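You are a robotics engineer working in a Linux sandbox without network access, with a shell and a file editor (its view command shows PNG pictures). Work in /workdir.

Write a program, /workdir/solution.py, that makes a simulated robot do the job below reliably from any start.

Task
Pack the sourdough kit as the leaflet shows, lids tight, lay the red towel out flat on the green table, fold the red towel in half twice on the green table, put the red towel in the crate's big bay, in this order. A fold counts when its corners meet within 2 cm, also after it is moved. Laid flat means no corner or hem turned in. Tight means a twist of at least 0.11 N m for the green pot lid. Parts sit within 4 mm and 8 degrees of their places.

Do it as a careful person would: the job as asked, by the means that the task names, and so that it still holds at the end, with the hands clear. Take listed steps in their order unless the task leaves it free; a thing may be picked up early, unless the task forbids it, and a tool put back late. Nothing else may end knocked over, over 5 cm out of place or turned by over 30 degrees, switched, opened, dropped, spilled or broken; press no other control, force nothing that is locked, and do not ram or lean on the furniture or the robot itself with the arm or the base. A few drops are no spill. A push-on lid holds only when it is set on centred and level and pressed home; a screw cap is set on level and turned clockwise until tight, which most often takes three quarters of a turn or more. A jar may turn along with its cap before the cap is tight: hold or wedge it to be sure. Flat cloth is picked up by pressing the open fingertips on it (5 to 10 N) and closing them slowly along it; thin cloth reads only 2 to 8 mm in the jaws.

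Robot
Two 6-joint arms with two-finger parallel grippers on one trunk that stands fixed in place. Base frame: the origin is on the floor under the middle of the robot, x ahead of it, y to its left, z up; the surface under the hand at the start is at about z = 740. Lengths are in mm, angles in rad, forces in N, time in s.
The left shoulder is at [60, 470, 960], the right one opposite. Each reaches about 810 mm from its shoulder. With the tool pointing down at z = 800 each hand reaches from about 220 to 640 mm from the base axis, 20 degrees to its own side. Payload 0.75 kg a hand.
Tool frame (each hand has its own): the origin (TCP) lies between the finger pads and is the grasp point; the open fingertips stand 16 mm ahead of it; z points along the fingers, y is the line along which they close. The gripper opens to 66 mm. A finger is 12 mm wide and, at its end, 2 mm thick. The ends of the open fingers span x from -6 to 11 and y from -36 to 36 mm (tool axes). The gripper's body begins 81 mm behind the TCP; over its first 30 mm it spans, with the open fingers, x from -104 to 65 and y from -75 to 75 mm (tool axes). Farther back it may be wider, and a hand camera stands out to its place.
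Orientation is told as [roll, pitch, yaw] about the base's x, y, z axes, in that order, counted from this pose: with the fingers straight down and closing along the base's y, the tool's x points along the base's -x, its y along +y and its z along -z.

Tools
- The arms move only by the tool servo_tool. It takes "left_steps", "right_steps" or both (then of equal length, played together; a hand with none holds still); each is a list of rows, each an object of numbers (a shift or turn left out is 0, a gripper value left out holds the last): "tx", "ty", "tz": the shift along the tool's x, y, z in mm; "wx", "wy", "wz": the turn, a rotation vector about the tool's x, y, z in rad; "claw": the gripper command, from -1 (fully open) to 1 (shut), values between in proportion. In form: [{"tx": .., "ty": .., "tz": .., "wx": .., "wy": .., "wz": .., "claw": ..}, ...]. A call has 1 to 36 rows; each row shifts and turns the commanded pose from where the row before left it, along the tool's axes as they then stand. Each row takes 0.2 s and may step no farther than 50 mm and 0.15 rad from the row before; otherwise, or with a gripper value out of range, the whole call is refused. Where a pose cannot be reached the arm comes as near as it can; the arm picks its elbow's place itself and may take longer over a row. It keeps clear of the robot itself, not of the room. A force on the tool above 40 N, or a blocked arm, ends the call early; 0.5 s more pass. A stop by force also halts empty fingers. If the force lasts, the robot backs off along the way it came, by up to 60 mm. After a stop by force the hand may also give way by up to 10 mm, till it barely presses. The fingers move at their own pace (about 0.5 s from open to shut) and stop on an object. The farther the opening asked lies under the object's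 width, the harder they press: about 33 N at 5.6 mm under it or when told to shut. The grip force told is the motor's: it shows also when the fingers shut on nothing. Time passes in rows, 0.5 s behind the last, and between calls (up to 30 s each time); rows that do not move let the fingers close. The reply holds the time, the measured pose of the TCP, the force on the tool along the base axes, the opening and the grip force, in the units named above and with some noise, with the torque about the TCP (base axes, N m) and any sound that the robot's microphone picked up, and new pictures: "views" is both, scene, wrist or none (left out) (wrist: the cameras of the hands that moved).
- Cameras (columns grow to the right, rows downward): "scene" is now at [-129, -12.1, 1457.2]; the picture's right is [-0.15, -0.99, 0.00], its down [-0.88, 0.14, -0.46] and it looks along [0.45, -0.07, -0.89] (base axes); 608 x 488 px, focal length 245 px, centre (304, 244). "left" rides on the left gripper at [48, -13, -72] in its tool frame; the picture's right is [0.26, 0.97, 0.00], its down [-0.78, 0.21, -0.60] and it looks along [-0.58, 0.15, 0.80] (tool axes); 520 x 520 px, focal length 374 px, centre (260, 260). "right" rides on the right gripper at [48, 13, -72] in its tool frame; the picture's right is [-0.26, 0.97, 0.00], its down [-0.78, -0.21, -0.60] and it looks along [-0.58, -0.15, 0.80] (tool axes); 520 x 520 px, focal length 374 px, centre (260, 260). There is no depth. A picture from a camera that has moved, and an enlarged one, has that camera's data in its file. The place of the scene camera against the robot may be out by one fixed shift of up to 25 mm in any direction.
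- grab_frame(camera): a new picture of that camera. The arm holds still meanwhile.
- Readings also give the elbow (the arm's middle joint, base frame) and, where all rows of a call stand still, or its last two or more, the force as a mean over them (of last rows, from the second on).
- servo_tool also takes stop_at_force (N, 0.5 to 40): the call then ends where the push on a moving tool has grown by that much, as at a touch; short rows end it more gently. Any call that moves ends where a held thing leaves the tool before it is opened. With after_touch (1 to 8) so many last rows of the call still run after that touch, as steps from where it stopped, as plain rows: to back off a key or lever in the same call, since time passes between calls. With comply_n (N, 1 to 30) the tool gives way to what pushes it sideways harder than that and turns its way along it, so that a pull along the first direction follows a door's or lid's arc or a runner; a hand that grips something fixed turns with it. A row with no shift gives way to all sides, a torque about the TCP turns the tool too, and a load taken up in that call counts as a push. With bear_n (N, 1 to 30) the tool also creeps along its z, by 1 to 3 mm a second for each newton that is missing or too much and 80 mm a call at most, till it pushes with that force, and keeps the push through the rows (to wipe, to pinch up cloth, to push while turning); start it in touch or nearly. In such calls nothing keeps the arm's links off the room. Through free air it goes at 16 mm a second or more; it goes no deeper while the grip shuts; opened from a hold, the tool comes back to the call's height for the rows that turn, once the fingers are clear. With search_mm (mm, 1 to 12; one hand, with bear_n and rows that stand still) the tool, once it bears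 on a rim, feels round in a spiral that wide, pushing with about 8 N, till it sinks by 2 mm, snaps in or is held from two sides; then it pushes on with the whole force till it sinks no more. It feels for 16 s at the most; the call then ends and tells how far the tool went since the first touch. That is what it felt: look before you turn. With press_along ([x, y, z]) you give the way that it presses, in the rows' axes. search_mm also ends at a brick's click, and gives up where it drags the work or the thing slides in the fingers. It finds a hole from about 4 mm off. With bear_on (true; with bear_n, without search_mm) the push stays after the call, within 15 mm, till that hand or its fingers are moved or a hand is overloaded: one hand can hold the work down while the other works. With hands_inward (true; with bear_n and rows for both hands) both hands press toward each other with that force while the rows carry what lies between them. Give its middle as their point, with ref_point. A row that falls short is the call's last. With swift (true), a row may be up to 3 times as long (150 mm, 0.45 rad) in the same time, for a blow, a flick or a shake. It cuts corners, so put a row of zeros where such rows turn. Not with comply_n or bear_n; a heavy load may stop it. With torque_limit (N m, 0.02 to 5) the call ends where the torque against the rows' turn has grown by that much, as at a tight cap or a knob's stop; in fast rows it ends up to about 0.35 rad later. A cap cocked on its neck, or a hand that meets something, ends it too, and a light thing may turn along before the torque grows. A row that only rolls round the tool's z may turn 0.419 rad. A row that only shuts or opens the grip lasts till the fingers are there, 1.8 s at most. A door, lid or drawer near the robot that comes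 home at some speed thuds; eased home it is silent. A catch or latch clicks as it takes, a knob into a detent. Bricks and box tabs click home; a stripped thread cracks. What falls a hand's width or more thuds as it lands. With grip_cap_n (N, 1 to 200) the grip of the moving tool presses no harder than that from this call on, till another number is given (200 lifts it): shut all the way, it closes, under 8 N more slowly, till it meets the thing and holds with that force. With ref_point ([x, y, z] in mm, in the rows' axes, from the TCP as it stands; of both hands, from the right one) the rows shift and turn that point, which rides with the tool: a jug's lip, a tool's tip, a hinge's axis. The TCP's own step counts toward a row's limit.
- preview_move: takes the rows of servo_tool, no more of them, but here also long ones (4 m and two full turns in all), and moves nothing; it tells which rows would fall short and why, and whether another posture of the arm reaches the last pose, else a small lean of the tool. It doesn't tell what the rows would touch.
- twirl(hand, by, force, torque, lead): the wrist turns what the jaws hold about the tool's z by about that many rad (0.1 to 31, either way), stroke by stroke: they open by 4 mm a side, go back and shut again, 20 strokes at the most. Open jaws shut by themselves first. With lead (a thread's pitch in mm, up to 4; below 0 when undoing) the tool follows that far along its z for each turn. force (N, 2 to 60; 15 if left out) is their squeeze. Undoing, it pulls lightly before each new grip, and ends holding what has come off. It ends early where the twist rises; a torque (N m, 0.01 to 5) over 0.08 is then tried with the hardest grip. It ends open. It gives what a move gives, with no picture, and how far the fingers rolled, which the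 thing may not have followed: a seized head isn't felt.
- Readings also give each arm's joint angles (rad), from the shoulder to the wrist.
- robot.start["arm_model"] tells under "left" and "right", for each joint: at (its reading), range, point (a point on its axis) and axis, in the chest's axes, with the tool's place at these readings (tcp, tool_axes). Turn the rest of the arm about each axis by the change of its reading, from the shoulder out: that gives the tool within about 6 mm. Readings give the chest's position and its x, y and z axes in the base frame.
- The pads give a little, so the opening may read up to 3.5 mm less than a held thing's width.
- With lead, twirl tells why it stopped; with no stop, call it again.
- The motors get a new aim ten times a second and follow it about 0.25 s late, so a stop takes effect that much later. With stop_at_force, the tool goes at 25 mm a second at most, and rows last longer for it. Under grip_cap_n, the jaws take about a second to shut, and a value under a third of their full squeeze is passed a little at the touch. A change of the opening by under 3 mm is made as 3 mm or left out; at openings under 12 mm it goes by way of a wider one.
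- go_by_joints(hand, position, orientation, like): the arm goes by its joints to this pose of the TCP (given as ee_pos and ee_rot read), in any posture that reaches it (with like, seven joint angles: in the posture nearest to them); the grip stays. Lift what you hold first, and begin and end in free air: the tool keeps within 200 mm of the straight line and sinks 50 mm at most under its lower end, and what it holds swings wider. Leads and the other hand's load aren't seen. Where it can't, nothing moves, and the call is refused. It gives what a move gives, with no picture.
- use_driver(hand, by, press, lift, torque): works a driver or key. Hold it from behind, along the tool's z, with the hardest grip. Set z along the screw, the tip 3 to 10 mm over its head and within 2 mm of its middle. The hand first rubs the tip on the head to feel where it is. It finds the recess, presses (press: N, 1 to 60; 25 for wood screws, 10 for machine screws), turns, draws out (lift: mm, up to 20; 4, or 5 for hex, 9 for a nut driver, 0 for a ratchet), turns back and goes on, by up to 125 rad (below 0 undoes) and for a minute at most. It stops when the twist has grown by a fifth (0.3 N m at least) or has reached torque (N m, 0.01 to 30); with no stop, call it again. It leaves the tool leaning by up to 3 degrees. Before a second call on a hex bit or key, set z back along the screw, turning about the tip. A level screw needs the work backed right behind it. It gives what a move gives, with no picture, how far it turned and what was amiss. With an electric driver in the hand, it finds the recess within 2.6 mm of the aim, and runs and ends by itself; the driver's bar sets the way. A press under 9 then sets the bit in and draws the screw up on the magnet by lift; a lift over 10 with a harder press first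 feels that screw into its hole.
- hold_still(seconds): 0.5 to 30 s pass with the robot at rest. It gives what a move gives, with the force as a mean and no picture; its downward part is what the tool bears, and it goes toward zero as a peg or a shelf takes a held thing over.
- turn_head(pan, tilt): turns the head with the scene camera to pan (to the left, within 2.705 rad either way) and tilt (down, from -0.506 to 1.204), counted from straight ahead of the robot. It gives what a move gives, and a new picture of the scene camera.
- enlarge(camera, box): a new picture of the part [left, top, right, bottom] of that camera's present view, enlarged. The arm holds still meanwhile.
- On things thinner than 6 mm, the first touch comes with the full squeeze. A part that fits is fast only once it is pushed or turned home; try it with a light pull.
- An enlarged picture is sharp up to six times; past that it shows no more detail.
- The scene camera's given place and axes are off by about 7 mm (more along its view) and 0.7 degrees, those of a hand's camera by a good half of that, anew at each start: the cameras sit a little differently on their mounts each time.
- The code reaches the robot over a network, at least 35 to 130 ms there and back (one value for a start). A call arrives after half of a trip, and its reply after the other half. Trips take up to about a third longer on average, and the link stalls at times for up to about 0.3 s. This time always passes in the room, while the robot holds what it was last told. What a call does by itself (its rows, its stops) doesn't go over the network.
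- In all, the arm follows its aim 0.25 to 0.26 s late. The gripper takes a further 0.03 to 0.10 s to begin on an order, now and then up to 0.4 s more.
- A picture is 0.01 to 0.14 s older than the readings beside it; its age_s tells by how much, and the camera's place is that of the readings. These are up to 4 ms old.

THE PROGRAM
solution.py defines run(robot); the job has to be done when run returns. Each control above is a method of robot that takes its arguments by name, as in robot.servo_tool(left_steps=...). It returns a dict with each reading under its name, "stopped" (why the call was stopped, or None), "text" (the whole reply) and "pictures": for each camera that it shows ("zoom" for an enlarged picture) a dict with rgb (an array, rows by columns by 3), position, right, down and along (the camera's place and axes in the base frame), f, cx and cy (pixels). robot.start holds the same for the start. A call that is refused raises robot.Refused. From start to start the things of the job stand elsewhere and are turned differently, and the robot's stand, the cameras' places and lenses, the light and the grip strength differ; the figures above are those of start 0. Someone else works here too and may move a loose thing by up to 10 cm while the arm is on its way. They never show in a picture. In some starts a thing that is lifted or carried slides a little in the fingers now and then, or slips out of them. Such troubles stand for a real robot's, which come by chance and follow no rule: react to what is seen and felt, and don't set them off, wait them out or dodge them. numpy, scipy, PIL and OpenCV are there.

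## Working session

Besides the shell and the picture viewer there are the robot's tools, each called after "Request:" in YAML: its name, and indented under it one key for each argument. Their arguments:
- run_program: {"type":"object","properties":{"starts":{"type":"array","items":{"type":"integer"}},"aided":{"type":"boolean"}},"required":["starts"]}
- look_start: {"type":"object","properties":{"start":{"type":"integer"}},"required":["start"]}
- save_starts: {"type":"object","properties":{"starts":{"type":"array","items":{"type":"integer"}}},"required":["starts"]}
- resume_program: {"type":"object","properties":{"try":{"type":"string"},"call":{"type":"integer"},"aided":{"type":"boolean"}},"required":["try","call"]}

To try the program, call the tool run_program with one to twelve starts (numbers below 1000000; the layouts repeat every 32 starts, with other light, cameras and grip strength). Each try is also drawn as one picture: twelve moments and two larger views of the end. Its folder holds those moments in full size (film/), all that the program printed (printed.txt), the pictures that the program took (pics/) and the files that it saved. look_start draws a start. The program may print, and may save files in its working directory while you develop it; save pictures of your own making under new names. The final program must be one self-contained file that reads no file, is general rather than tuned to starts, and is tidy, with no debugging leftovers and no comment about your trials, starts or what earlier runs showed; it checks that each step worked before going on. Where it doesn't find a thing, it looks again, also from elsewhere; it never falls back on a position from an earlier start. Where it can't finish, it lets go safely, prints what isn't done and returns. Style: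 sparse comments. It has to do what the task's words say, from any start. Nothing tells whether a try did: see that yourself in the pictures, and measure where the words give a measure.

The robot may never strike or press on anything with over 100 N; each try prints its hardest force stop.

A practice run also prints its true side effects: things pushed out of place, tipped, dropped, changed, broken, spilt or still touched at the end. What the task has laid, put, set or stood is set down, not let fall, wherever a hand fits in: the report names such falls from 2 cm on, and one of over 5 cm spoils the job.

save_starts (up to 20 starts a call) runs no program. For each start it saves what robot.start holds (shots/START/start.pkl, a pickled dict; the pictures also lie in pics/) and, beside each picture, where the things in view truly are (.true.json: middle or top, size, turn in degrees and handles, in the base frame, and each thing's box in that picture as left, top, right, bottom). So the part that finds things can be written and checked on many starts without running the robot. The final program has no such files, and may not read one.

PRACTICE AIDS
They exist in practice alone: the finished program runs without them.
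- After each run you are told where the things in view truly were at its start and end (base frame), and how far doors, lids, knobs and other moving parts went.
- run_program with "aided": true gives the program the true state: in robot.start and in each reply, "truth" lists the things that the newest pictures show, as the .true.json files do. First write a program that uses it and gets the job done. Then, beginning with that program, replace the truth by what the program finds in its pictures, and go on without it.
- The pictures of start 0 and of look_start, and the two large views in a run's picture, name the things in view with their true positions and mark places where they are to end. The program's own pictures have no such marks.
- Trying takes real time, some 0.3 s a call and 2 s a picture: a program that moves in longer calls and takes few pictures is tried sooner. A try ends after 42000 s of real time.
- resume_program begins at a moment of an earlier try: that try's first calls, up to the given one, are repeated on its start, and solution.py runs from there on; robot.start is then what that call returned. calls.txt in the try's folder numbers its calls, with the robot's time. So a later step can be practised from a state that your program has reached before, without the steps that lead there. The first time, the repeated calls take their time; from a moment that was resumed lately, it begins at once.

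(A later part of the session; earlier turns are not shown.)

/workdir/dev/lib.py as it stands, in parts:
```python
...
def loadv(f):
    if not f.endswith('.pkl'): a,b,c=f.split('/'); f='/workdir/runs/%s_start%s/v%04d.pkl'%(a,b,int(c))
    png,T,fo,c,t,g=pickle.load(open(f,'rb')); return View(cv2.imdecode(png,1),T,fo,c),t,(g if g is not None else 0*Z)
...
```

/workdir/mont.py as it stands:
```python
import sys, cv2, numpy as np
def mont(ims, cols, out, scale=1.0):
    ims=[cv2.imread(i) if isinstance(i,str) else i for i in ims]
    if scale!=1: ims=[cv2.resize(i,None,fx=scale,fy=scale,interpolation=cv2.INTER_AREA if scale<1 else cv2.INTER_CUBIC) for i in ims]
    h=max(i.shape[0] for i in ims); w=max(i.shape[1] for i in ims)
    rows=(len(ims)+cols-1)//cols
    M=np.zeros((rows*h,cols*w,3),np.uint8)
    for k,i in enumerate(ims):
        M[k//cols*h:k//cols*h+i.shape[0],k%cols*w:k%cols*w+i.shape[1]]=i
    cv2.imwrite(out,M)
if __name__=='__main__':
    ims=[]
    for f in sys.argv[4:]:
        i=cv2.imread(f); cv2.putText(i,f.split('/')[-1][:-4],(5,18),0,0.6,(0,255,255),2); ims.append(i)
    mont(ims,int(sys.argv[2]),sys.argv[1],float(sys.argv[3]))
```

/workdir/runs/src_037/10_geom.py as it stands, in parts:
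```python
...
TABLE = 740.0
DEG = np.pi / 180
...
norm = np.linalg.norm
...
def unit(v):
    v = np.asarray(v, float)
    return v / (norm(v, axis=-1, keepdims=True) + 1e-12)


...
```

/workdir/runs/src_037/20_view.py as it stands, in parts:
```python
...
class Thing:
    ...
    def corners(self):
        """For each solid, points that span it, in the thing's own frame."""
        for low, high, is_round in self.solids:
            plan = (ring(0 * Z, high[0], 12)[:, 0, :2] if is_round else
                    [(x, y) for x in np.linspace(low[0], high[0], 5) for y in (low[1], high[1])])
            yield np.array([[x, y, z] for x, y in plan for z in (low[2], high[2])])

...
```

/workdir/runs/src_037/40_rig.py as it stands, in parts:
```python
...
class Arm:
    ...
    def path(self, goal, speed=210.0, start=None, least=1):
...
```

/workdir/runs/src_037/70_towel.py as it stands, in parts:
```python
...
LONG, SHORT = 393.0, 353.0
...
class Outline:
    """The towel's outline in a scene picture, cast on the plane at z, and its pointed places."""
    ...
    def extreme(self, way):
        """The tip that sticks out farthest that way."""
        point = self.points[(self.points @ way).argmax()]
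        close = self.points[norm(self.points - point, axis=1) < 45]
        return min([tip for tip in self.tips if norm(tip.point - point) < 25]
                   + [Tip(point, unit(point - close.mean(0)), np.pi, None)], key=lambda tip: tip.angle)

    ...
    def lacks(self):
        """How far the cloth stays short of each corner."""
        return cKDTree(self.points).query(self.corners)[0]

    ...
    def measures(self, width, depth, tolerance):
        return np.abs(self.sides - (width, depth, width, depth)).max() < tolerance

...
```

```bash
cd /workdir && sed -n 290,529p src/60_kit.py; cat dev/x11.py dev/x13.py; cat ed.py
```

```text
        relief.travel({giver: place @ inverse(giver.hold)})
        self.scene.check_blade(giver)
        T = part.T @ inverse(hold)
        taker.grip(34)
        relief.travel({taker: T @ pose(-70 * Z)})
        giver.check_load()
        taker.go(T @ pose(-25 * Z), speed=70)
        taker.go(T, speed=40, rest=1)
        log('handover', taker.miss(T), giver.strain(giver.tool), taker.strain(T))  #DBG
        part.T = giver.tool @ giver.hold
        self.clasp(taker, part)
        self.release(giver, -70 * giver.tool[:3, 2])
        self.scene.check_blade(taker)
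        self.rig.park([giver])

    def pass_scraper(self):
        """Brings the scraper by way of the left hand into the right; tells whether it lay where it was expected."""
        part, left, right = self.scene.scraper, self.rig.left, self.rig.right
        _, hold, arm = min(((*self.transfer(self.relief(part), arm, part, part.T), arm) for arm in self.rig.arms), key=first)
        if not self.take(arm, part, hold):
            return False
        if arm is right:
            self.hand_over(right, left, holding_blade(43))
        self.hand_over(left, right, self.blade_hold()[1])
        return True

    def slot_in(self, arm):
        """Sets the scraper into the slot at a slant, the corner under the fingers first."""
        part, in_view = arm.load, arm.tool
        for aside in (0, 0, 1, -1, 0, 1.8, -1.8, .5, -.5, 0):
            self.over_seat(arm, HOLE_DEPTH + 30)
            seen = self.scene.check_blade(arm)
            seat = self.seat(part)
            T = (seat if seat[:3, 0] @ part.T[:3, 0] > 0 else seat @ HALF_TURN) @ inverse(arm.hold)
            ahead = unit(T[:3, 2] * (1, 1, 0))
            across = np.cross(ahead, Z)
            point = carry(inverse(T), seat[:3, 3] - 40 * ahead)
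            goal = shifted(slanted(T, point), 3 * ahead + aside * across + (HOLE_DEPTH - 5) * Z)
            arm.go(shifted(goal, 20 * Z), speed=50)
            left = arm.lower(goal, point, gate=9)
            log('corner', aside, '%.1f' % left)  #DBG
            if left < 2 and arm.lower(shifted(slanted(T, point), 1.5 * Z), point) < 3:
                arm.go(shifted(T, 2 * Z), speed=20, touching=True)
                return
            seated(self, part)  #DBG
            if not seen:
                Relief(self.scene, part).travel({arm: in_view})
                self.scene.check_blade(arm)
        raise Trouble('the scraper does not go into its slot')

    def feel_blade(self, arm):
        """Shuts the fingers just over the slot, where they meet the scraper only if it stands askew."""
        part = arm.load
        self.release(arm)
        T = shifted(arm.tool, carry(self.seat(part), (part.height + 7.5) * Z) - arm.tip)
        arm.go(shifted(T, 14 * Z), speed=60)
        arm.lower(T, push=12)
        arm.grip(0, 2)
        askew = arm.width > 1
        log('felt', arm.miss(T), arm.width)  #DBG
        self.release(arm)
        if askew:
            raise Trouble('the scraper stands askew in its slot')

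    def reach_gap(self, C):
        """How far the holes of a crate at C lie outside the right arm's easy reach."""
        holes = norm((carry(C, [(x, y, 0) for x, y, _ in Crate.HOLES]) - self.rig.right.shoulder)[:, :2], axis=1)
        return max(holes[0] - 555, holes.max() - 580, 290 - holes.min(), 0)

    def shortfall(self, C):
        """The same, and how nearly the slot points at the shoulder, which would leave the wrist straight."""
        askew = abs(C[:3, 1] @ heading(self.rig.right.radial(carry(C, Crate.SLOT))))
        return self.reach_gap(C) + 120 * max(0.55 - askew, 0) * (self.scene.scraper not in self.scene.packed)

    def crate_is_handy(self):
        return self.reach_gap(self.scene.crate.T) < 12 and (self.scene.scraper in self.scene.packed or self.blade_hold()[0] < 32)

    def plan_drag(self, shortfall, base):
        """The tool poses of the drag by a wall that best makes up the crate's shortfall and keeps its base on the table."""
        scene, arm = self.scene, self.rig.right
        relief, whole = Relief(scene, scene.crate, *scene.packed), Relief(scene, scene.crate)
        rim = np.vstack([line(a, b, Z, 10)[:, 0] for a, b in zip(CRATE_CORNERS, np.roll(CRATE_CORNERS, 1, 0))])
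        walls = [(x, 192.5, 0) for x in (-85, -40, 0, 40, 85)] + [(x, y, 90) for x in (-123.5, 123.5) for y in (-30, 20, 90, 155)]
        room = max(relief.depths(carry(scene.crate.T, rim) + Z)[1], 0)
        options = []
        for (x, y, yaw), half in itertools.product(walls, (0, 180)):
            grasp = pose((x, y, 26), downward((yaw + half) * DEG)) @ pose(-PAD)
            effort = whole.cost(arm, scene.crate.T @ grasp, hand_points(34))
            for way in map(heading, np.arange(0, 360, 20) * DEG) if effort < np.inf else ():
                C, path = scene.crate.T, [scene.crate.T @ grasp]
                for distance in range(15, 230, 15):
                    C = dragged(C, (x, y, 0), 15 * way)
                    path = path + [C @ grasp]
                    if (not scene.on_table(carry(C, base)).all() or arm.strain(path[-1]) > 0.8
                            or relief.depths(carry(C, rim) + Z)[1] > room):
                        break
                    pushed = way @ unit(carry(C, -30 * Y) - path[-1][:3, 3])
                    options.append((effort / 2 + distance * (1.3 + 0.3 * pushed) + 6 * shortfall(dragged(C, (x, y, 0), -12 * way)), path))
        if not options:
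            raise Trouble('the crate cannot be drawn nearer')
        return min(options, key=first)[1]

    def drag_crate(self, shortfall, base=0.9 * CRATE_CORNERS):
        scene, arm, crate = self.scene, self.rig.right, self.scene.crate
        path, before = self.plan_drag(shortfall, base), crate.T
        log('drag', path[0][:3, 3], tw(gap(path[0], path[-1])), shortfall(crate.T), shortfall(path[-1] @ inverse(path[0]) @ crate.T), 'crate to', (path[-1] @ inverse(path[0]) @ crate.T)[:3, 3])  #DBG
        arm.grip(34)
        Relief(scene).travel({arm: shifted(path[0], 40 * Z)})
        if scene.sight(arm, crate)[crate] < 0.3 or norm(crate.foot - before[:3, 3]) > 10:
            raise Trouble('the crate is no longer where it was')
        path = [crate.T @ inverse(before) @ T for T in path]
        arm.go(shifted(path[0], 12 * Z), speed=70)
        if arm.lower(path[0], stride=5, push=8) > 6:
            raise Trouble('the fingers do not pass the wall of the crate')
        arm.grip(0, 3)
        self.rig.follow({arm: path + [shifted(path[-1], (path[-1] - path[-2])[:3, 3] / 3)]}, touching=True)
        log('drawn', arm.miss(path[-1]), arm.width, self.rig.reply['right_ft_force'])  #DBG
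        arm.go(arm.tool, touching=True)
        arm.grip(20)
        self.release(arm)

    def place_crate(self, places, within):
        """Drags the crate till it stands at one of these places, each given by x, y and yaw."""
        def shortfall(C):
            beyond = max(norm((carry(C, Crate.BAY) - self.rig.right.shoulder)[:2]) - 540, 0)
            return beyond + np.hypot(norm(goals[:, :2] - C[:2, 3], axis=1), 230 * wrap(goals[:, 2] - bearing(C[:3, 0]))).min()

        goals = np.array([place for place in places if self.scene.on_table(carry(standing(place, place[2]), CRATE_BASE), 8).all()])
        for tolerance in range(within, within + 26, 2):
            if shortfall(self.scene.crate.T) < tolerance:
                return
            try:
                self.drag_crate(shortfall, CRATE_BASE)
            except Trouble as trouble:
                log('TROUBLE', trouble)  #DBG
                self.let_go()
            self.scene.survey()
            truth(self.scene.crate)  #DBG
        raise Trouble('the crate does not go where it is needed')

    def push_crate_aside(self):
        """Makes room for the towel, with the bay toward it and within reach."""
        limit = max(self.scene.table.foot[1] - 245, -210)
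        self.place_crate([(x, y - carry(standing((0, 0), yaw), CRATE_CORNERS)[:, 1].max(), yaw)
                          for x in range(455, 560, 15) for y in limit - np.arange(0, 70, 15) for yaw in np.arange(-9, 28, 3) * DEG], 18)

    def move_rest(self, places, is_done):
        rest, arm = self.scene.rest, self.rig.left
        for _ in range(6):
            if rest.T is None or is_done(rest.T):
                return
            try:
                relief = self.relief(rest)
                options = [(*self.transfer(relief, arm, rest, rest.T, place), place) for place in places]
                _, hold, place = min(options, key=lambda option: option[0] - option[2][:3, 3] @ ASIDE)
                if self.take(arm, rest, hold):
                    self.put_down(arm, place)
            except Trouble as trouble:
                log('TROUBLE', trouble)  #DBG
                self.let_go()
            self.scene.survey()
            truth(rest)  #DBG
        raise Trouble('the scraper rest cannot be moved')

    def set_rest_aside(self):
        """Takes the scraper's rest out of the towel's way."""
        near, left, _ = carry(self.scene.table.T, [-350, 600, 0])
        corner = np.array([max(near + 55, 295), min(left - 32, 500), TABLE])
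        places = [standing(corner + (x, -22 * abs(np.sin(yaw)), 0), yaw) for x in (0, 70, 140) for yaw in np.arange(8) * np.pi / 4]
        self.move_rest(places, lambda T: T[:3, 3] @ ASIDE > min(corner @ ASIDE - 30, 240))

    def put_rest_back(self):
        home = self.scene.home
        self.move_rest([home], lambda T: norm(gap(home, T)[:3]) < 15 and norm(gap(home, T)[3:]) < 10 * DEG)

    def fetch(self, part):
        """Gets the part into the right hand, by way of the table where one hand cannot do it."""
        for _ in range(8):
            if part is self.scene.scraper:
                if self.pass_scraper():
                    return
                continue
            arm, hold, spot = self.next_hop(part)
            if self.take(arm, part, hold):
                if spot is None:
                    return
                self.put_down(arm, spot)
        raise Trouble(f'the {part.name} cannot be brought to its seat')

    def advance(self, part):
        arm, lids = self.rig.right, self.scene.lids
        if part is self.scene.scraper:
            self.fetch(part)
            self.slot_in(arm)
            self.feel_blade(arm)
        elif part in lids or norm(part.foot - self.seat(part)[:3, 3]) > 4:
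            self.fetch(part)
            self.rig.sounds = ''
            self.insert(arm)
            finish = self.screw_lid if part is lids[0] else self.press_lid if part in lids else self.release
            finish(arm)
        log('DONE', part.name)  #DBG
        seated(self, part)  #DBG
        self.scene.packed.append(part)
        self.scene.follow_crate()

    def let_go(self):
        """Sets down whatever the hands hold, and lifts them clear."""
        for arm in sorted(self.rig.arms, key=lambda arm: bool(arm.load)):
            if arm.load:
                relief = Relief(self.scene, arm.load)
                spots = list(self.free_spots(relief, arm.load.radius + 14))
                spots += [arm.load.posed(spot[:3, 3] + arm.load.width / 2 * Z, yaw, True) for spot in spots for yaw in range(6)]
                with contextlib.suppress(Trouble, ValueError):
                    self.put_down(arm, min(spots, key=lambda T: self.over_spot(relief, arm, T)[0] + 99 * tilt(T)))
            if arm.load or arm.tool[2, 3] < 860:
                self.release(arm)
            self.rig.park([arm])

    def pack(self):
        scene, drags = self.scene, 0
        for _ in range(len(scene.parts) + 20):
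            part = next((part for part in scene.parts if part not in scene.packed), None)
            if part is None:
                return
            try:
                scene.search()
                if part.T is None:
                    raise Trouble(f'the {part.name} is nowhere to be seen')
                if drags < 5 and not self.crate_is_handy():
                    drags += 1
                    self.drag_crate(self.shortfall)
                else:
                    self.advance(part)
            except Trouble as trouble:
                log('TROUBLE', trouble)  #DBG
                self.let_go()
            scene.survey(part)
            truth(part); truth(scene.crate)  #DBG
        raise Trouble('not packed: ' + ', '.join(part.name for part in scene.parts if part not in scene.packed))
def run(robot):
    _pickle.dump(robot.start, open('start.pkl', 'wb'))
    rig = Rig(robot); s = Scene(rig); p, f = Packer(rig, s), Folder(rig, s)
    DBG.update(cap=160 * 60); real = lambda: _time.time() - DBG['t0']
    try:
        s.survey(); gauge(s); s.calibrate()
        if not attempt(p.pack): attempt(p.let_go); s.parts = list(s.packed)
        log('PACKED', len(s.packed), 'real %.0f' % real()); checkpoint(s, 'packed')
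        for k in range(3):
            log('TOWEL', attempt(lambda: put_towel_away(s, p, f)), 'real %.0f' % real())
            s.survey(); cloth('END')
            for part in s.parts: seated(p, part)
            if real() > DBG["cap"] - 2700: break
        attempt(p.let_go); attempt(p.put_rest_back)
    except Cap: log('CAP')
def clear(rig, s, p):
    for _ in range(2):
        for part in sorted([t for t in s.parts if t.T is not None], key=lambda t: -t.height) + [s.rest]:
            if part.T is None or part.foot[1] > 520: continue
            cost, hold, arm = min(((*p.transfer(p.relief(part), arm, part, part.T), arm) for arm in rig.arms), key=lambda o: o[0] + 40 * (o[2] is rig.right))
            if hold is None: log('CLEAR cannot', part.name); continue
            T = p.relief(part).best_pose(arm, part, part.T, hold, 22)[1]
            arm.grip(part.girth(hold) + 22)
            rig.follow({arm: Relief(s).route(arm, shifted(T, 45 * Z)) + arm.path(T, 90, shifted(T, 45 * Z))})
            arm.grip(0); log('CLEAR', part.name, arm.side, arm.width, 'real %.0f' % (_time.time() - DBG['t0']))
            spot = np.array([340, s.table.foot[1] + arm.sign * 680, TABLE + 150])
            arm.go(shifted(T, 130 * Z), reaching(arm, spot, downward(arm.radial(spot))), speed=240)
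            arm.grip(OPEN); part.T = None
        s.survey()
        left = [t for t in DBG['now'] if t['name'] in list(TRUE_NAMES.values())[1:] + ['scraper rest'] and t['centre'][2] > 700 and t['centre'][1] < 520]
        log('CLEAR left', [(t['name'], t['centre']) for t in left])
        if not left: break
        for part in s.parts:
            if TRUE_NAMES[part.name] not in [t['name'] for t in left]: part.T = None
    s.parts, s.pots, s.lids, s.packed, s.rest.T, s.scraper.was_held, p.set_rest_aside = [], [], [], [s.brush, s.scraper], None, True, lambda: None
_survey = Scene.survey
def survey(self, *a):
    old = dict(DBG['truth']); _survey(self, *a); DBG['now'] = [t for k, t in DBG['truth'].items() if old.get(k) is not t]
Scene.survey = survey
def sub(f,a,b,n=1):
    p='/workdir/'+f; s=open(p).read(); assert s.count(a)==n,(f,s.count(a),a[:70]); open(p,'w').write(s.replace(a,b))
def between(f,a,b,new):
    p='/workdir/'+f; s=open(p).read(); assert s.count(a)==1,(f,s.count(a),a); i=s.index(a); j=s.index(b,i+1) if b else len(s); open(p,'w').write(s[:i]+new+s[j:])
```

```bash
cd /workdir && cat sum.sh | head -20; cd dev; export OMP_NUM_THREADS=1; python3 t94.py 037 | cut -c1-420; cd ..; grep -h -A1 "^.*pinch right.* 50.0 9$" runs/037_start*/out.txt | head -0; for d in runs/037_start*; do echo $d $(grep -E "TOWEL|PACKED|CAP" $d/out.txt | cut -c1-60 | tr '\n' '|'); done
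```

```text
# sum.sh NNN
for d in runs/$1_start*; do echo -n "${d#*start}: "; grep -E "REGRIP|SPREAD|TROUBLE|CHECKPOINT|PACKED|TOWEL|EXCEP" $d/out.txt | sed -E 's/ [0-9]+s / /; s/^[0-9]+ REGRIP (l|r)[a-z]* (T|F).*/\1\2/; s/^[0-9]+ SPREAD //; s/CHECKPOINT //; s/TOWEL TROUBLE the /!!/; s/TROUBLE the /!/; s/ real.*//; s/ out of the fingers//; s/ is uneven//' | grep -v packed | cut -c1-30 | tr '\n' ' ' | cut -c1-${2:-480}; echo; done
49 
  @751 r1[3*] lT[0|3* 312] N F N F N F l1[0] rF[0*|2 494] lF[31 334] rF[0*|2 456] lT[1|2 322] N F X N N X l1[0] ! l1[0] rF[0*|2* 412]
64 
  @864 l1[3*] rF[3*|1* 414] lT[2|1* 324] N FLAT@978 
  @1106 l1[-] rF[-|2* 391] N FLAT@1196 
  @1240 l1[10*] rF[-* 332] lF[0|-* 360] lT[1|-* 326] rF[1|0 222] lF[-|0 350] lT[3*|0 286] lF[3* 286] rT[3*|0* 337] lF[2|0* 479] lT[3|0* 334] rF[3*|2 251] lF[0|2 411]
65 
  @741 l1[3*] rF[3*|1 389] lT[2|1 298] N FLAT@845 
  @888 l1[23*] rF[-* 363] lF[-*|-* 260] lF[-* 260] rF[-*|0 340] lF[1*|0 277] lT[3*|0 345] rF[3*|- 357] rT[3*|0 321] rT[3*|1 297] lT[2|1 364] N FLAT@1171
68 
  @914 l1[-] rF[3|1 449] lT[2*|1 360] N FLAT@1022 
  @1065 l1[32*] rF[-* 336] lF[2|-* 368] lT[3*|-* 321] lF[2* 360] rT[2*|1* 257] lF[3|1* 251] lF[2* 315] rT[2*|0 452] rT[2*|1 340] N FLAT@1356
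69 
  @687 r1[-*] lF[1*|-* 381] lT[0|-* 379] lT[1|-* 429] rF[1|0 250] lF[-|0 404] lT[3*|0 342] lF[3 342] rF[3|0* 304] rF[2|3 302] rT[2|1* 345] lF[-|1* 320] lT[-*|1* 281] rF[-*|- 264] lF[1|-* 257] rF[1|2* 303] lF[3|2* 281] lT[1|2* 326] rF[1|- 328] rT[1|2 321] lF[-|2 265] lT[1|2 320] rF[1|-* 308] rT[1|2 320] lF[-|2 235]
72 
  @810 r1[3*] lF[0*|3* 324] N FLAT@893 
  @936 l1[01*] rF[01*|-* 323] lF[-*|-* 298] lF[01*|3 349] rF[10*|2* 336] rF[3 339] lF[1*|3 409] rT[1*|2 320] N FLAT@1177 
  @1222 l1[10*] rF[32* 354] lT[1|-* 336] lT[0|-* 343] lF[0 343] rF[0|2* 482]
74 
  @812 l1[3] rF[3|1* 497] lT[2|1* 359] N FLAT@926 
  @1048 l1[1] rF[1|3* 405] rT[1|2 336] N F N r1[3] lT[-*|3 280] rF[-*|2* 411] lT[1*|2* 364] N FLAT@1363 
  @1409 l1[01*] ! l1[-*] lF[10* 348]
75 
  @1117 l1[3*] rF[3*|1 444] lT[20*|1 289] ! l1[20* 289] rF[20*|3* 243] rF[3 243] lF[1*|3* 456] lT[0|3 330] N F N N FLAT@1408 
  @1451 l1[01*] rF[01*|-* 359] rF[-* 359] lF[0*|-* 382] lT[1*|-* 360] lT[0|-* 384] rF[0|2* 500]
78 
  @793 l1[3*] rF[3*|1 395] lT[2|1 323] N FLAT@895 
  @1053 r1[3*] lF[10* 288] rT[10*|2* 290] rF[3 308] lF[1|3* 454] lT[0|3 358] rF[0|- 314] lF[3|- 381] rF[-|0 343] N N F N N FLAT@1455 
  @1499 l1[3]
79 
  @839 r1[3] lT[0*|3 332] N X F FLAT@997 
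  @1181 r1[0*] lF[2|0* 388] rT[2|1 311] N FLAT@1300 
  @1404 l1[301*] rF[2 238] lF[0*|2* 459] lT[1*|2* 273] rF[1*|3* 411]
83 
  @716 l1[3] rF[3|1* 416] lF[0|1* 271] rT[0|3 353] N FLAT@843 
  @919 l1[32*] rF[-* 310] lF[32* 254] rT[32*|-* 305] rT[32*|- 317] rF[1 317] lF[0* 277] lT[2*|- 295] N F X F N F ! N
runs/037_start49 662 850s PACKED 10 real 2169|1442 2200s CAP|
runs/037_start64 731 910s PACKED 10 real 2246|1075 1432s TOWEL True real 4742|1231 1706s TOWEL TROUBLE the first fold is uneven|1534 2188s CAP|
runs/037_start65 650 867s PACKED 10 real 2160|879 1248s TOWEL TROUBLE the first fold is uneven|1262 1895s TOWEL True real 8382|
runs/037_start68 788 962s PACKED 10 real 2457|1056 1382s TOWEL TROUBLE the first fold is uneven|1448 2005s TOWEL True real 9005|
runs/037_start69 592 746s PACKED 10 real 1930|1239 1820s CAP|
runs/037_start72 679 841s PACKED 10 real 2305|927 1223s TOWEL TROUBLE the first fold is uneven|1213 1691s TOWEL TROUBLE the first fold is uneven|1358 1911s CAP|
runs/037_start74 746 968s PACKED 10 real 2369|1019 1432s TOWEL TROUBLE the second fold is uneven|1400 2068s TOWEL TROUBLE the first fold is uneven|1537 2286s CAP|
runs/037_start75 947 1834s PACKED 1 real 3769|1442 2660s TOWEL TROUBLE the first fold is uneven|1603 2918s CAP|
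runs/037_start77 443 554s UNPACKED green lid|895 1105s UNPACKED green lid|1079 1322s UNPACKED green lid|1224 1496s UNPACKED green lid|2326 2821s UNPACKED green lid|2424 2939s UNPACKED green lid|2572 3116s UNPACKED green lid|2769 3360s CAP|
runs/037_start78 701 922s PACKED 10 real 2188|1025 1421s TOWEL TROUBLE the towel does not lie folded in th|1490 2214s TOWEL TROUBLE the first fold is uneven|1541 2277s CAP|
runs/037_start79 725 883s PACKED 10 real 2151|1129 1556s TOWEL True real 5568|1395 2046s TOWEL TROUBLE the second fold is uneven|1533 2268s CAP|
runs/037_start83 688 858s PACKED 10 real 2128|910 1257s TOWEL TROUBLE the second fold is uneven|1388 2039s CAP|
```

```bash
cd /workdir && cat dev/t99.py; cat dev/lib.py | head -60; grep -h -E "raised|pinch right" runs/03[4-7]_start*/out.txt | grep -B1 "raised \[('right', [0-9.]*)\]" | grep -A1 "pinch right" | head -0
```

```text
# eared corners of towels that are otherwise in shape, at each decision
from lib import *
T=[]
for d in sorted(sum([glob.glob('../runs/%s_start*'%a) for a in sys.argv[1:]],[])):
    O=open(d+'/out.txt').read().splitlines(); last=None
    for l in O:
        if 'SPREAD' not in l: continue
        n=int(l.split()[0]); f=d+'/v%04d.pkl'%n
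        if not os.path.exists(f): continue
        v,t,g=loadv(f); o=Outline(v)
        if not o.measures(LONG,SHORT,25) or not t: continue
        C=np.array(t['own_corners'])+g
        for k in np.flatnonzero(o.ears()):
            j=norm(C-o.corners[k],axis=1).argmin(); c=C[j]
            if norm(c-o.corners[k])>150: continue
            I,px=ortho(v,o.corners[k]+38*unit(o.corners.mean(0)-o.corners[k]),45,TABLE+2,1.4)
            cv2.circle(I,px(v.onto(v.project(c),TABLE+2)),2,(255,255,0),-1)
            cv2.putText(I,'%s/%d'%(d[9:].replace('_start','/'),n),(1,10),0,.38,(255,255,255),1); cv2.putText(I,'c%d d%d z%d %s'%(j,norm((c-o.corners[k])[:2]),c[2]-TABLE,l.split()[-1]),(1,122),0,.38,(255,255,255),1); T.append(I)
print(len(T)); grid(T,12)
import os,sys,glob,json,pickle,time
sys.path.insert(0,'/workdir')
from mont import mont
for f in sorted(glob.glob('/workdir/src/*.py'))+['/workdir/dev/dbg.py']: exec(compile(open(f).read(),f,'exec'))
np.set_printoptions(precision=2,suppress=True,linewidth=200)
def pic(f):
    j=json.load(open(f[:-4]+'.json')); j['rgb']=cv2.imread(f)[:,:,::-1].copy(); return j
def vw(f):
    j=pic(f); return View(j['rgb'],camera_pose(j),j['f'],(j['cx'],j['cy']))
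def tw(g): return g*[1,1,1,1/DEG,1/DEG,1/DEG]
def reading(r,h): return pose(r[h+'_ee_pos'],Rotation.from_euler('xyz',r[h+'_ee_rot']).as_matrix()@np.diag([-1.,1,-1]))
def truthT(t):
    if 'top' in t: return standing(t['top'])
    return standing(t['centre'],t['yaw']*DEG,t['foot_top_z'][0])
DBG['offline']=True
def stream(f):
    f=open(f if f.endswith('.pkl') else f'/workdir/runs/{f}/log.pkl','rb')
    while True:
        try: yield pickle.load(f)
        except Exception: return
def loadv(f):
    if not f.endswith('.pkl'): a,b,c=f.split('/'); f='/workdir/runs/%s_start%s/v%04d.pkl'%(a,b,int(c))
    png,T,fo,c,t,g=pickle.load(open(f,'rb')); return View(cv2.imdecode(png,1),T,fo,c),t,(g if g is not None else 0*Z)
def ortho(v,centre,half,z,k=1.4):
    n=int(2*half*k); a=np.linspace(half,-half,n); P=np.stack(np.broadcast_arrays(centre[0]+a[:,None],centre[1]+a[None],z),-1)
    I=np.uint8(np.clip(sample(v.rgb,v.project(P))*150/v.light,0,255))[...,::-1].copy()
    return I,lambda p:tuple(int(x) for x in ((centre[1]-p[1]+half)*k,(centre[0]-p[0]+half)*k))
def grid(T,cols):
    T=T+[0*T[0]]*(-len(T)%cols); cv2.imwrite('/workdir/v/a.png',np.vstack([np.hstack(T[i:i+cols]) for i in range(0,len(T),cols)]))
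```

```bash
cd /workdir/dev && cat > t100.py <<'E'
# angle, lack, truth d and z for corners in the neaten decisions
from lib import *
R=[]
for d in sorted(sum([glob.glob('../runs/%s_start*'%a) for a in sys.argv[1:]],[])):
    for l in open(d+'/out.txt').read().splitlines():
        if 'NEATEN' not in l and 'SPREAD' not in l: continue
        n=int(l.split()[0]); f=d+'/v%04d.pkl'%n
        if not os.path.exists(f) or (R and R[-1][0]==(d,n)): continue
        v,t,g=loadv(f); o=Outline(v)
        if not o.measures(LONG,SHORT,25) or not t: continue
        C=np.array(t['own_corners'])+g
        tips=[o.extreme(unit(c-o.corners.mean(0))) for c in o.corners]
        for k in range(4):
            j=norm(C-o.corners[k],axis=1).argmin(); c=C[j]
            R.append(((d,n),k,tips[k].angle/DEG,o.lacks()[k],norm((c-o.corners[k])[:2]),c[2]-TABLE))
print(len(R))
for r in sorted(R,key=lambda r:r[3]):
    if (r[2]+r[3]>112 or r[4]>14 or r[5]>10) and r[3]<19: print(r[0][0][9:].replace('_start','/'),r[0][1],'k%d a%.0f l%.0f d%.0f z%.0f'%r[1:],'E' if r[2]+r[3]>118 else '',end=' | ')
E
OMP_NUM_THREADS=1 python3 t100.py 035 036 037; cd ..; python3 - <<'E'
import glob,re
for d in sorted(glob.glob('runs/03[3-7]_start*')):
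    L=open(d+'/out.txt').read().splitlines()
    out=[]
    for i,l in enumerate(L):
        if 'CHECKPOINT fold2' in l:
            for m in L[i:i+60]:
                if 'raised' in m: out.append(re.findall(r"[\d.]+",m)[-1]); break
    if out: print(d[5:],out,end=' ')
E
```

```text
184
37/74 1363 k2 a82 l1 d11 z17  | 35/15 391 k1 a85 l1 d20 z1  | 35/11 411 k2 a86 l1 d207 z1  | 35/11 541 k2 a80 l1 d204 z1  | 35/3 234 k1 a88 l1 d84 z1  | 35/12 276 k2 a90 l1 d313 z1  | 35/11 411 k0 a89 l2 d202 z1  | 35/11 501 k1 a86 l2 d168 z1  | 35/11 369 k2 a82 l2 d202 z1  | 35/11 501 k2 a97 l2 d180 z1  | 35/9 243 k1 a85 l2 d58 z0  | 35/3 234 k0 a92 l3 d82 z1  | 35/11 541 k1 a91 l3 d157 z1  | 35/12 580 k3 a92 l3 d233 z11  | 35/6 265 k1 a90 l3 d87 z12  | 35/11 369 k3 a91 l3 d118 z11  | 35/6 265 k2 a84 l3 d341 z1  | 35/3 234 k3 a88 l3 d250 z11  | 35/3 234 k2 a89 l3 d344 z1  | 35/9 243 k2 a76 l3 d315 z0  | 35/12 418 k3 a93 l4 d247 z11  | 35/6 265 k0 a94 l4 d91 z1  | 35/12 376 k3 a94 l4 d241 z11  | 35/12 418 k2 a96 l4 d287 z1  | 35/11 541 k3 a91 l4 d119 z11  | 35/11 369 k0 a91 l4 d203 z1  | 35/9 243 k3 a94 l5 d238 z10  | 35/12 276 k3 a91 l5 d224 z11  | 35/6 265 k3 a94 l5 d239 z1  | 35/12 276 k0 a87 l5 d89 z1  | 35/12 580 k0 a96 l5 d107 z1  | 35/12 418 k1 a97 l6 d46 z1  | 35/12 376 k1 a94 l7 d50 z1  | 35/9 243 k0 a97 l7 d108 z0  | 35/11 501 k3 a92 l8 d120 z11  | 35/12 580 k2 a104 l8 d307 z1  | 35/12 376 k2 a93 l8 d322 z1  | 35/8 446 k2 a112 l8 d23 z1 E | 35/15 531 k0 a103 l9 d7 z16  | 35/2 564 k0 a97 l9 d9 z17  | 35/11 541 k0 a96 l10 d202 z1  | 35/2 564 k3 a98 l10 d7 z16  | 37/65 1171 k3 a98 l10 d10 z13  | 35/15 481 k3 a103 l12 d12 z14  | 35/0 286 k1 a124 l12 d25 z1 E | 35/15 391 k0 a112 l12 d10 z15 E | 37/49 1204 k0 a116 l13 d7 z19 E | 37/83 1209 k3 a123 l14 d22 z1 E | 35/11 411 k3 a119 l14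 d120 z11 E | 35/11 411 k1 a111 l14 d148 z1 E | 35/11 501 k0 a102 l16 d224 z1  | 35/15 481 k1 a117 l17 d25 z1 E | 35/13 546 k2 a109 l17 d16 z1 E | 35/11 369 k1 a113 l17 d151 z1 E | Traceback (most recent call last):
  File "<stdin>", line 3, in <module>
FileNotFoundError: [Errno 2] No such file or directory: 'runs/034_start10/out.txt'
```

```bash
cd /workdir; python3 - <<'E'
import glob,re
for f in sorted(glob.glob('runs/0[23][0-9]_start*/out.txt')):
    L=open(f).read().splitlines()
    out=[]
    for i,l in enumerate(L):
        if 'towed' in l:
            for m in L[i:max(i-12,0):-1]:
                if 'raised' in m: out.append(re.findall(r"[\d.]+",m)[-1]); break
    if out: print(f[5:-8].replace('_start','/'),out,end=' ')
E
grep -n -A14 "CHECKPOINT fold2" runs/037_start78/out.txt runs/037_start64/out.txt | cut -c1-170 | grep -v -E "find|survey" | head -24
```

```text
037/64 ['4.2'] 037/65 ['3.2'] 037/68 ['4.2'] 037/78 ['2.3'] 037/79 ['4.3'] runs/037_start78/out.txt:840:955 1340s CHECKPOINT fold2
runs/037_start78/out.txt-842-963 1340s   look area 0.253 flaw 13.2 [173.2 196.  185.3 197.1] [[294, -40], [490, -33], [472, 150], [276, 131]] [([475, 140], 101), ([276, 1
runs/037_start78/out.txt-843-963 1340s   CLOTH  [[480, 142, 745], [465, 146, 746], [470, 142, 743], [478, 137, 743]] 0.27 763.0 {}
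runs/037_start78/out.txt-844-969 1354s pinch right [313.4  48.1 742. ] lean 8 [-9.5  6.4  2. ] 0.0 50.0 9
runs/037_start78/out.txt-845-970 1355s   ! servo_tool {'stopped': 'stopped in row 4 (right hand): the held thing left the tool; the commanded pose is now the measured one
runs/037_start78/out.txt-846-970 1355s   raised [('right', 0.0)]
runs/037_start78/out.txt-847-970 1355s TROUBLE the fingers miss the folded towel
runs/037_start78/out.txt-849-981 1364s   look area 0.256 flaw 11.5 [172.3 196.3 187.2 202.7] [[287, -33], [483, -37], [478, 149], [276, 138]] [([480, 138], 102), ([279, 1
runs/037_start78/out.txt-850-981 1364s   CLOTH  [[484, 139, 746], [469, 144, 747], [477, 142, 743], [486, 136, 744]] 0.27 763.0 {}
runs/037_start78/out.txt-851-988 1377s pinch right [311.6  54.7 742. ] lean 8 [-9.2  6.5  1.5] 0.0 50.0 9
runs/037_start78/out.txt-852-989 1379s   ! servo_tool {'stopped': 'stopped in row 4 (right hand): the held thing left the tool; the commanded pose is now the measured one
runs/037_start78/out.txt-853-989 1379s   raised [('right', 0.0)]
runs/037_start78/out.txt-854-989 1379s TROUBLE the fingers miss the folded towel
--
runs/037_start64/out.txt:896:1042 1395s CHECKPOINT fold2
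runs/037_start64/out.txt-898-1050 1395s   look area 0.246 flaw 5.3 [174.4 192.  176.5 196.7] [[290, -35], [482, -27], [474, 149], [278, 138]] [([474, 147], 90), ([280, 13
runs/037_start64/out.txt-899-1050 1395s   CLOTH  [[484, 145, 744], [484, 146, 749], [470, 149, 741], [483, 140, 742]] 0.26 761.0 {}
runs/037_start64/out.txt-900-1057 1409s pinch right [312.6  53.9 742. ] lean 8 [-4.3  4.2 -0.1] 4.6 50.0 9
runs/037_start64/out.txt-901-1058 1411s   raised [('right', 4.2)]
runs/037_start64/out.txt-902-1060 1423s   moved True [('right', array([ 6.2,  4.2, -1.9]), 3.8, 8, [3.7, 2.7, 0.2])]
runs/037_start64/out.txt-903-1061 1423s   CLOTH towed [[460, -227, 751], [461, -226, 758], [457, -229, 746], [466, -225, 750]] 0.25 768.0 {}
runs/037_start64/out.txt-905-1075 1432s   look area 0.262 flaw 8.2 [203.6 178.9 198.5 184.6] [[415, -421], [592, -447], [627, -251], [445, -220]] [([629, -253], 89), ([44
runs/037_start64/out.txt-906-1075 1432s   CLOTH  [[460, -227, 751], [460, -228, 758], [457, -229, 746], [466, -225, 750]] 0.26 760.0 {}
runs/037_start64/out.txt-907-1075 1432s TOWEL True real 4742
```

```bash
cd /workdir; grep -h -B1 UNPACKED runs/0*_start*/out.txt | cut -c1-100 | grep -v '^--' | paste - - | cut -c1-140; grep -n -E "TROUBLE|hop|DONE|truth|slip|left the tool" runs/037_start75/out.txt | sed -n 1,40p | cut -c1-170; cat src/20_view.py | sed -n 1,400p | grep -n "^def \|^class \|    def "
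```

```text
770 970s   find green lid [0.01, 0.58]	770 970s UNPACKED green lid
861 1073s   find green lid [-0.07, 0.69]	861 1073s UNPACKED green lid
443 554s   find green lid [0.35, 0.07]	443 554s UNPACKED green lid
895 1105s   find green lid [0.35, 0.08]	895 1105s UNPACKED green lid
1079 1322s   find green lid [0.35, 0.07]	1079 1322s UNPACKED green lid
1224 1496s   find green lid [0.35, 0.07]	1224 1496s UNPACKED green lid
2326 2821s   find green lid [0.35, 0.07]	2326 2821s UNPACKED green lid
2424 2939s   find green lid [0.35, 0.07]	2424 2939s UNPACKED green lid
2572 3116s   find green lid [0.35, 0.07]	2572 3116s UNPACKED green lid
109:124 186s DONE scraper
124:131 193s hop brush [508.3 181.6 740. ] left lean 20 to [348. -72. 740.] cost 50
139:148 224s hop brush [348. -72. 740.] right lean 0 to None cost 0
148:160 248s   ! servo_tool {'stopped': 'stopped in row 12 (right hand): the held thing left the tool; the commanded pose is now the measured one'}
149:160 248s TROUBLE the brush slipped out of the fingers
169:190 309s TROUBLE the brush is nowhere to be seen
189:220 370s TROUBLE the brush is nowhere to be seen
209:250 431s TROUBLE the brush is nowhere to be seen
229:280 492s TROUBLE the brush is nowhere to be seen
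249:310 553s TROUBLE the brush is nowhere to be seen
269:340 615s TROUBLE the brush is nowhere to be seen
289:370 675s TROUBLE the brush is nowhere to be seen
309:400 737s TROUBLE the brush is nowhere to be seen
329:430 798s TROUBLE the brush is nowhere to be seen
349:460 859s TROUBLE the brush is nowhere to be seen
369:490 921s TROUBLE the brush is nowhere to be seen
389:520 981s TROUBLE the brush is nowhere to be seen
409:550 1042s TROUBLE the brush is nowhere to be seen
429:580 1102s TROUBLE the brush is nowhere to be seen
449:610 1163s TROUBLE the brush is nowhere to be seen
469:640 1224s TROUBLE the brush is nowhere to be seen
489:670 1285s TROUBLE the brush is nowhere to be seen
509:700 1345s TROUBLE the brush is nowhere to be seen
529:730 1406s TROUBLE the brush is nowhere to be seen
549:760 1468s TROUBLE the brush is nowhere to be seen
569:790 1528s TROUBLE the brush is nowhere to be seen
589:820 1589s TROUBLE the brush is nowhere to be seen
609:850 1650s TROUBLE the brush is nowhere to be seen
629:880 1710s TROUBLE the brush is nowhere to be seen
649:910 1770s TROUBLE the brush is nowhere to be seen
669:940 1831s TROUBLE the brush is nowhere to be seen
898:1187 2203s TROUBLE the towel cannot be reached
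1095:1442 2660s TOWEL TROUBLE the first fold is uneven
16:class View:
19:    def __init__(self, rgb, T, f, centre):
37:    def eye(self):
40:    def tint(self, name):
51:    def project(self, points):
55:    def onto(self, pixels, z):
59:    def sees(self, points):
63:def sample(image, pixels):
71:def camera_pose(picture):
76:def blobs(mask, least):
85:def drum(radius, low, high):
89:def block(low, high):
93:def line(a, b, out, step):
101:def ring(centre, radius, step, outward=1.0, rise=0.0):
107:def drum_outline(low, high, eye, step):
120:def block_outline(low, high, eye, step):
133:class Thing:
136:    def __init__(self, name, tint, solids, rims=(), seat=None):
146:    def foot(self):
150:    def middle(self):
154:    def top(self):
157:    def girth(self, hold):
161:    def posed(self, middle, yaw, fallen):
164:    def corners(self):
171:    def cast(self, eye, points):
187:    def contour(self, eye, step):
191:    def markings(self, step):
194:    def outline(self, view):
203:class Crate(Thing):
209:    def __init__(self):
214:    def contour(self, eye, step):
220:    def markings(self, step):
227:class Table(Thing):
228:    def __init__(self):
231:    def contour(self, eye, step):
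236:class Fingers(Thing):
239:    def __init__(self, opening):
243:    def hulls(self, view, length):
249:    def outline(self, view):
254:    def mask(self, view):
263:def trace(view, thing, others=()):
278:def probe(view, tint, pixels, normals, reach, any_edge=False):
300:def match(view, traces, reach, width=3):
319:def overlap(view, thing, others):
337:def slide(view, thing, poses, shifts):
352:def aim(view, things, others, reach, rolls=(0,)):
362:def align(view, loose, others=(), camera=spread(0, 0, 0, 0, 0, 0), reaches=(6, 4, 2.5, 2), start=None, any_edge=False):
```

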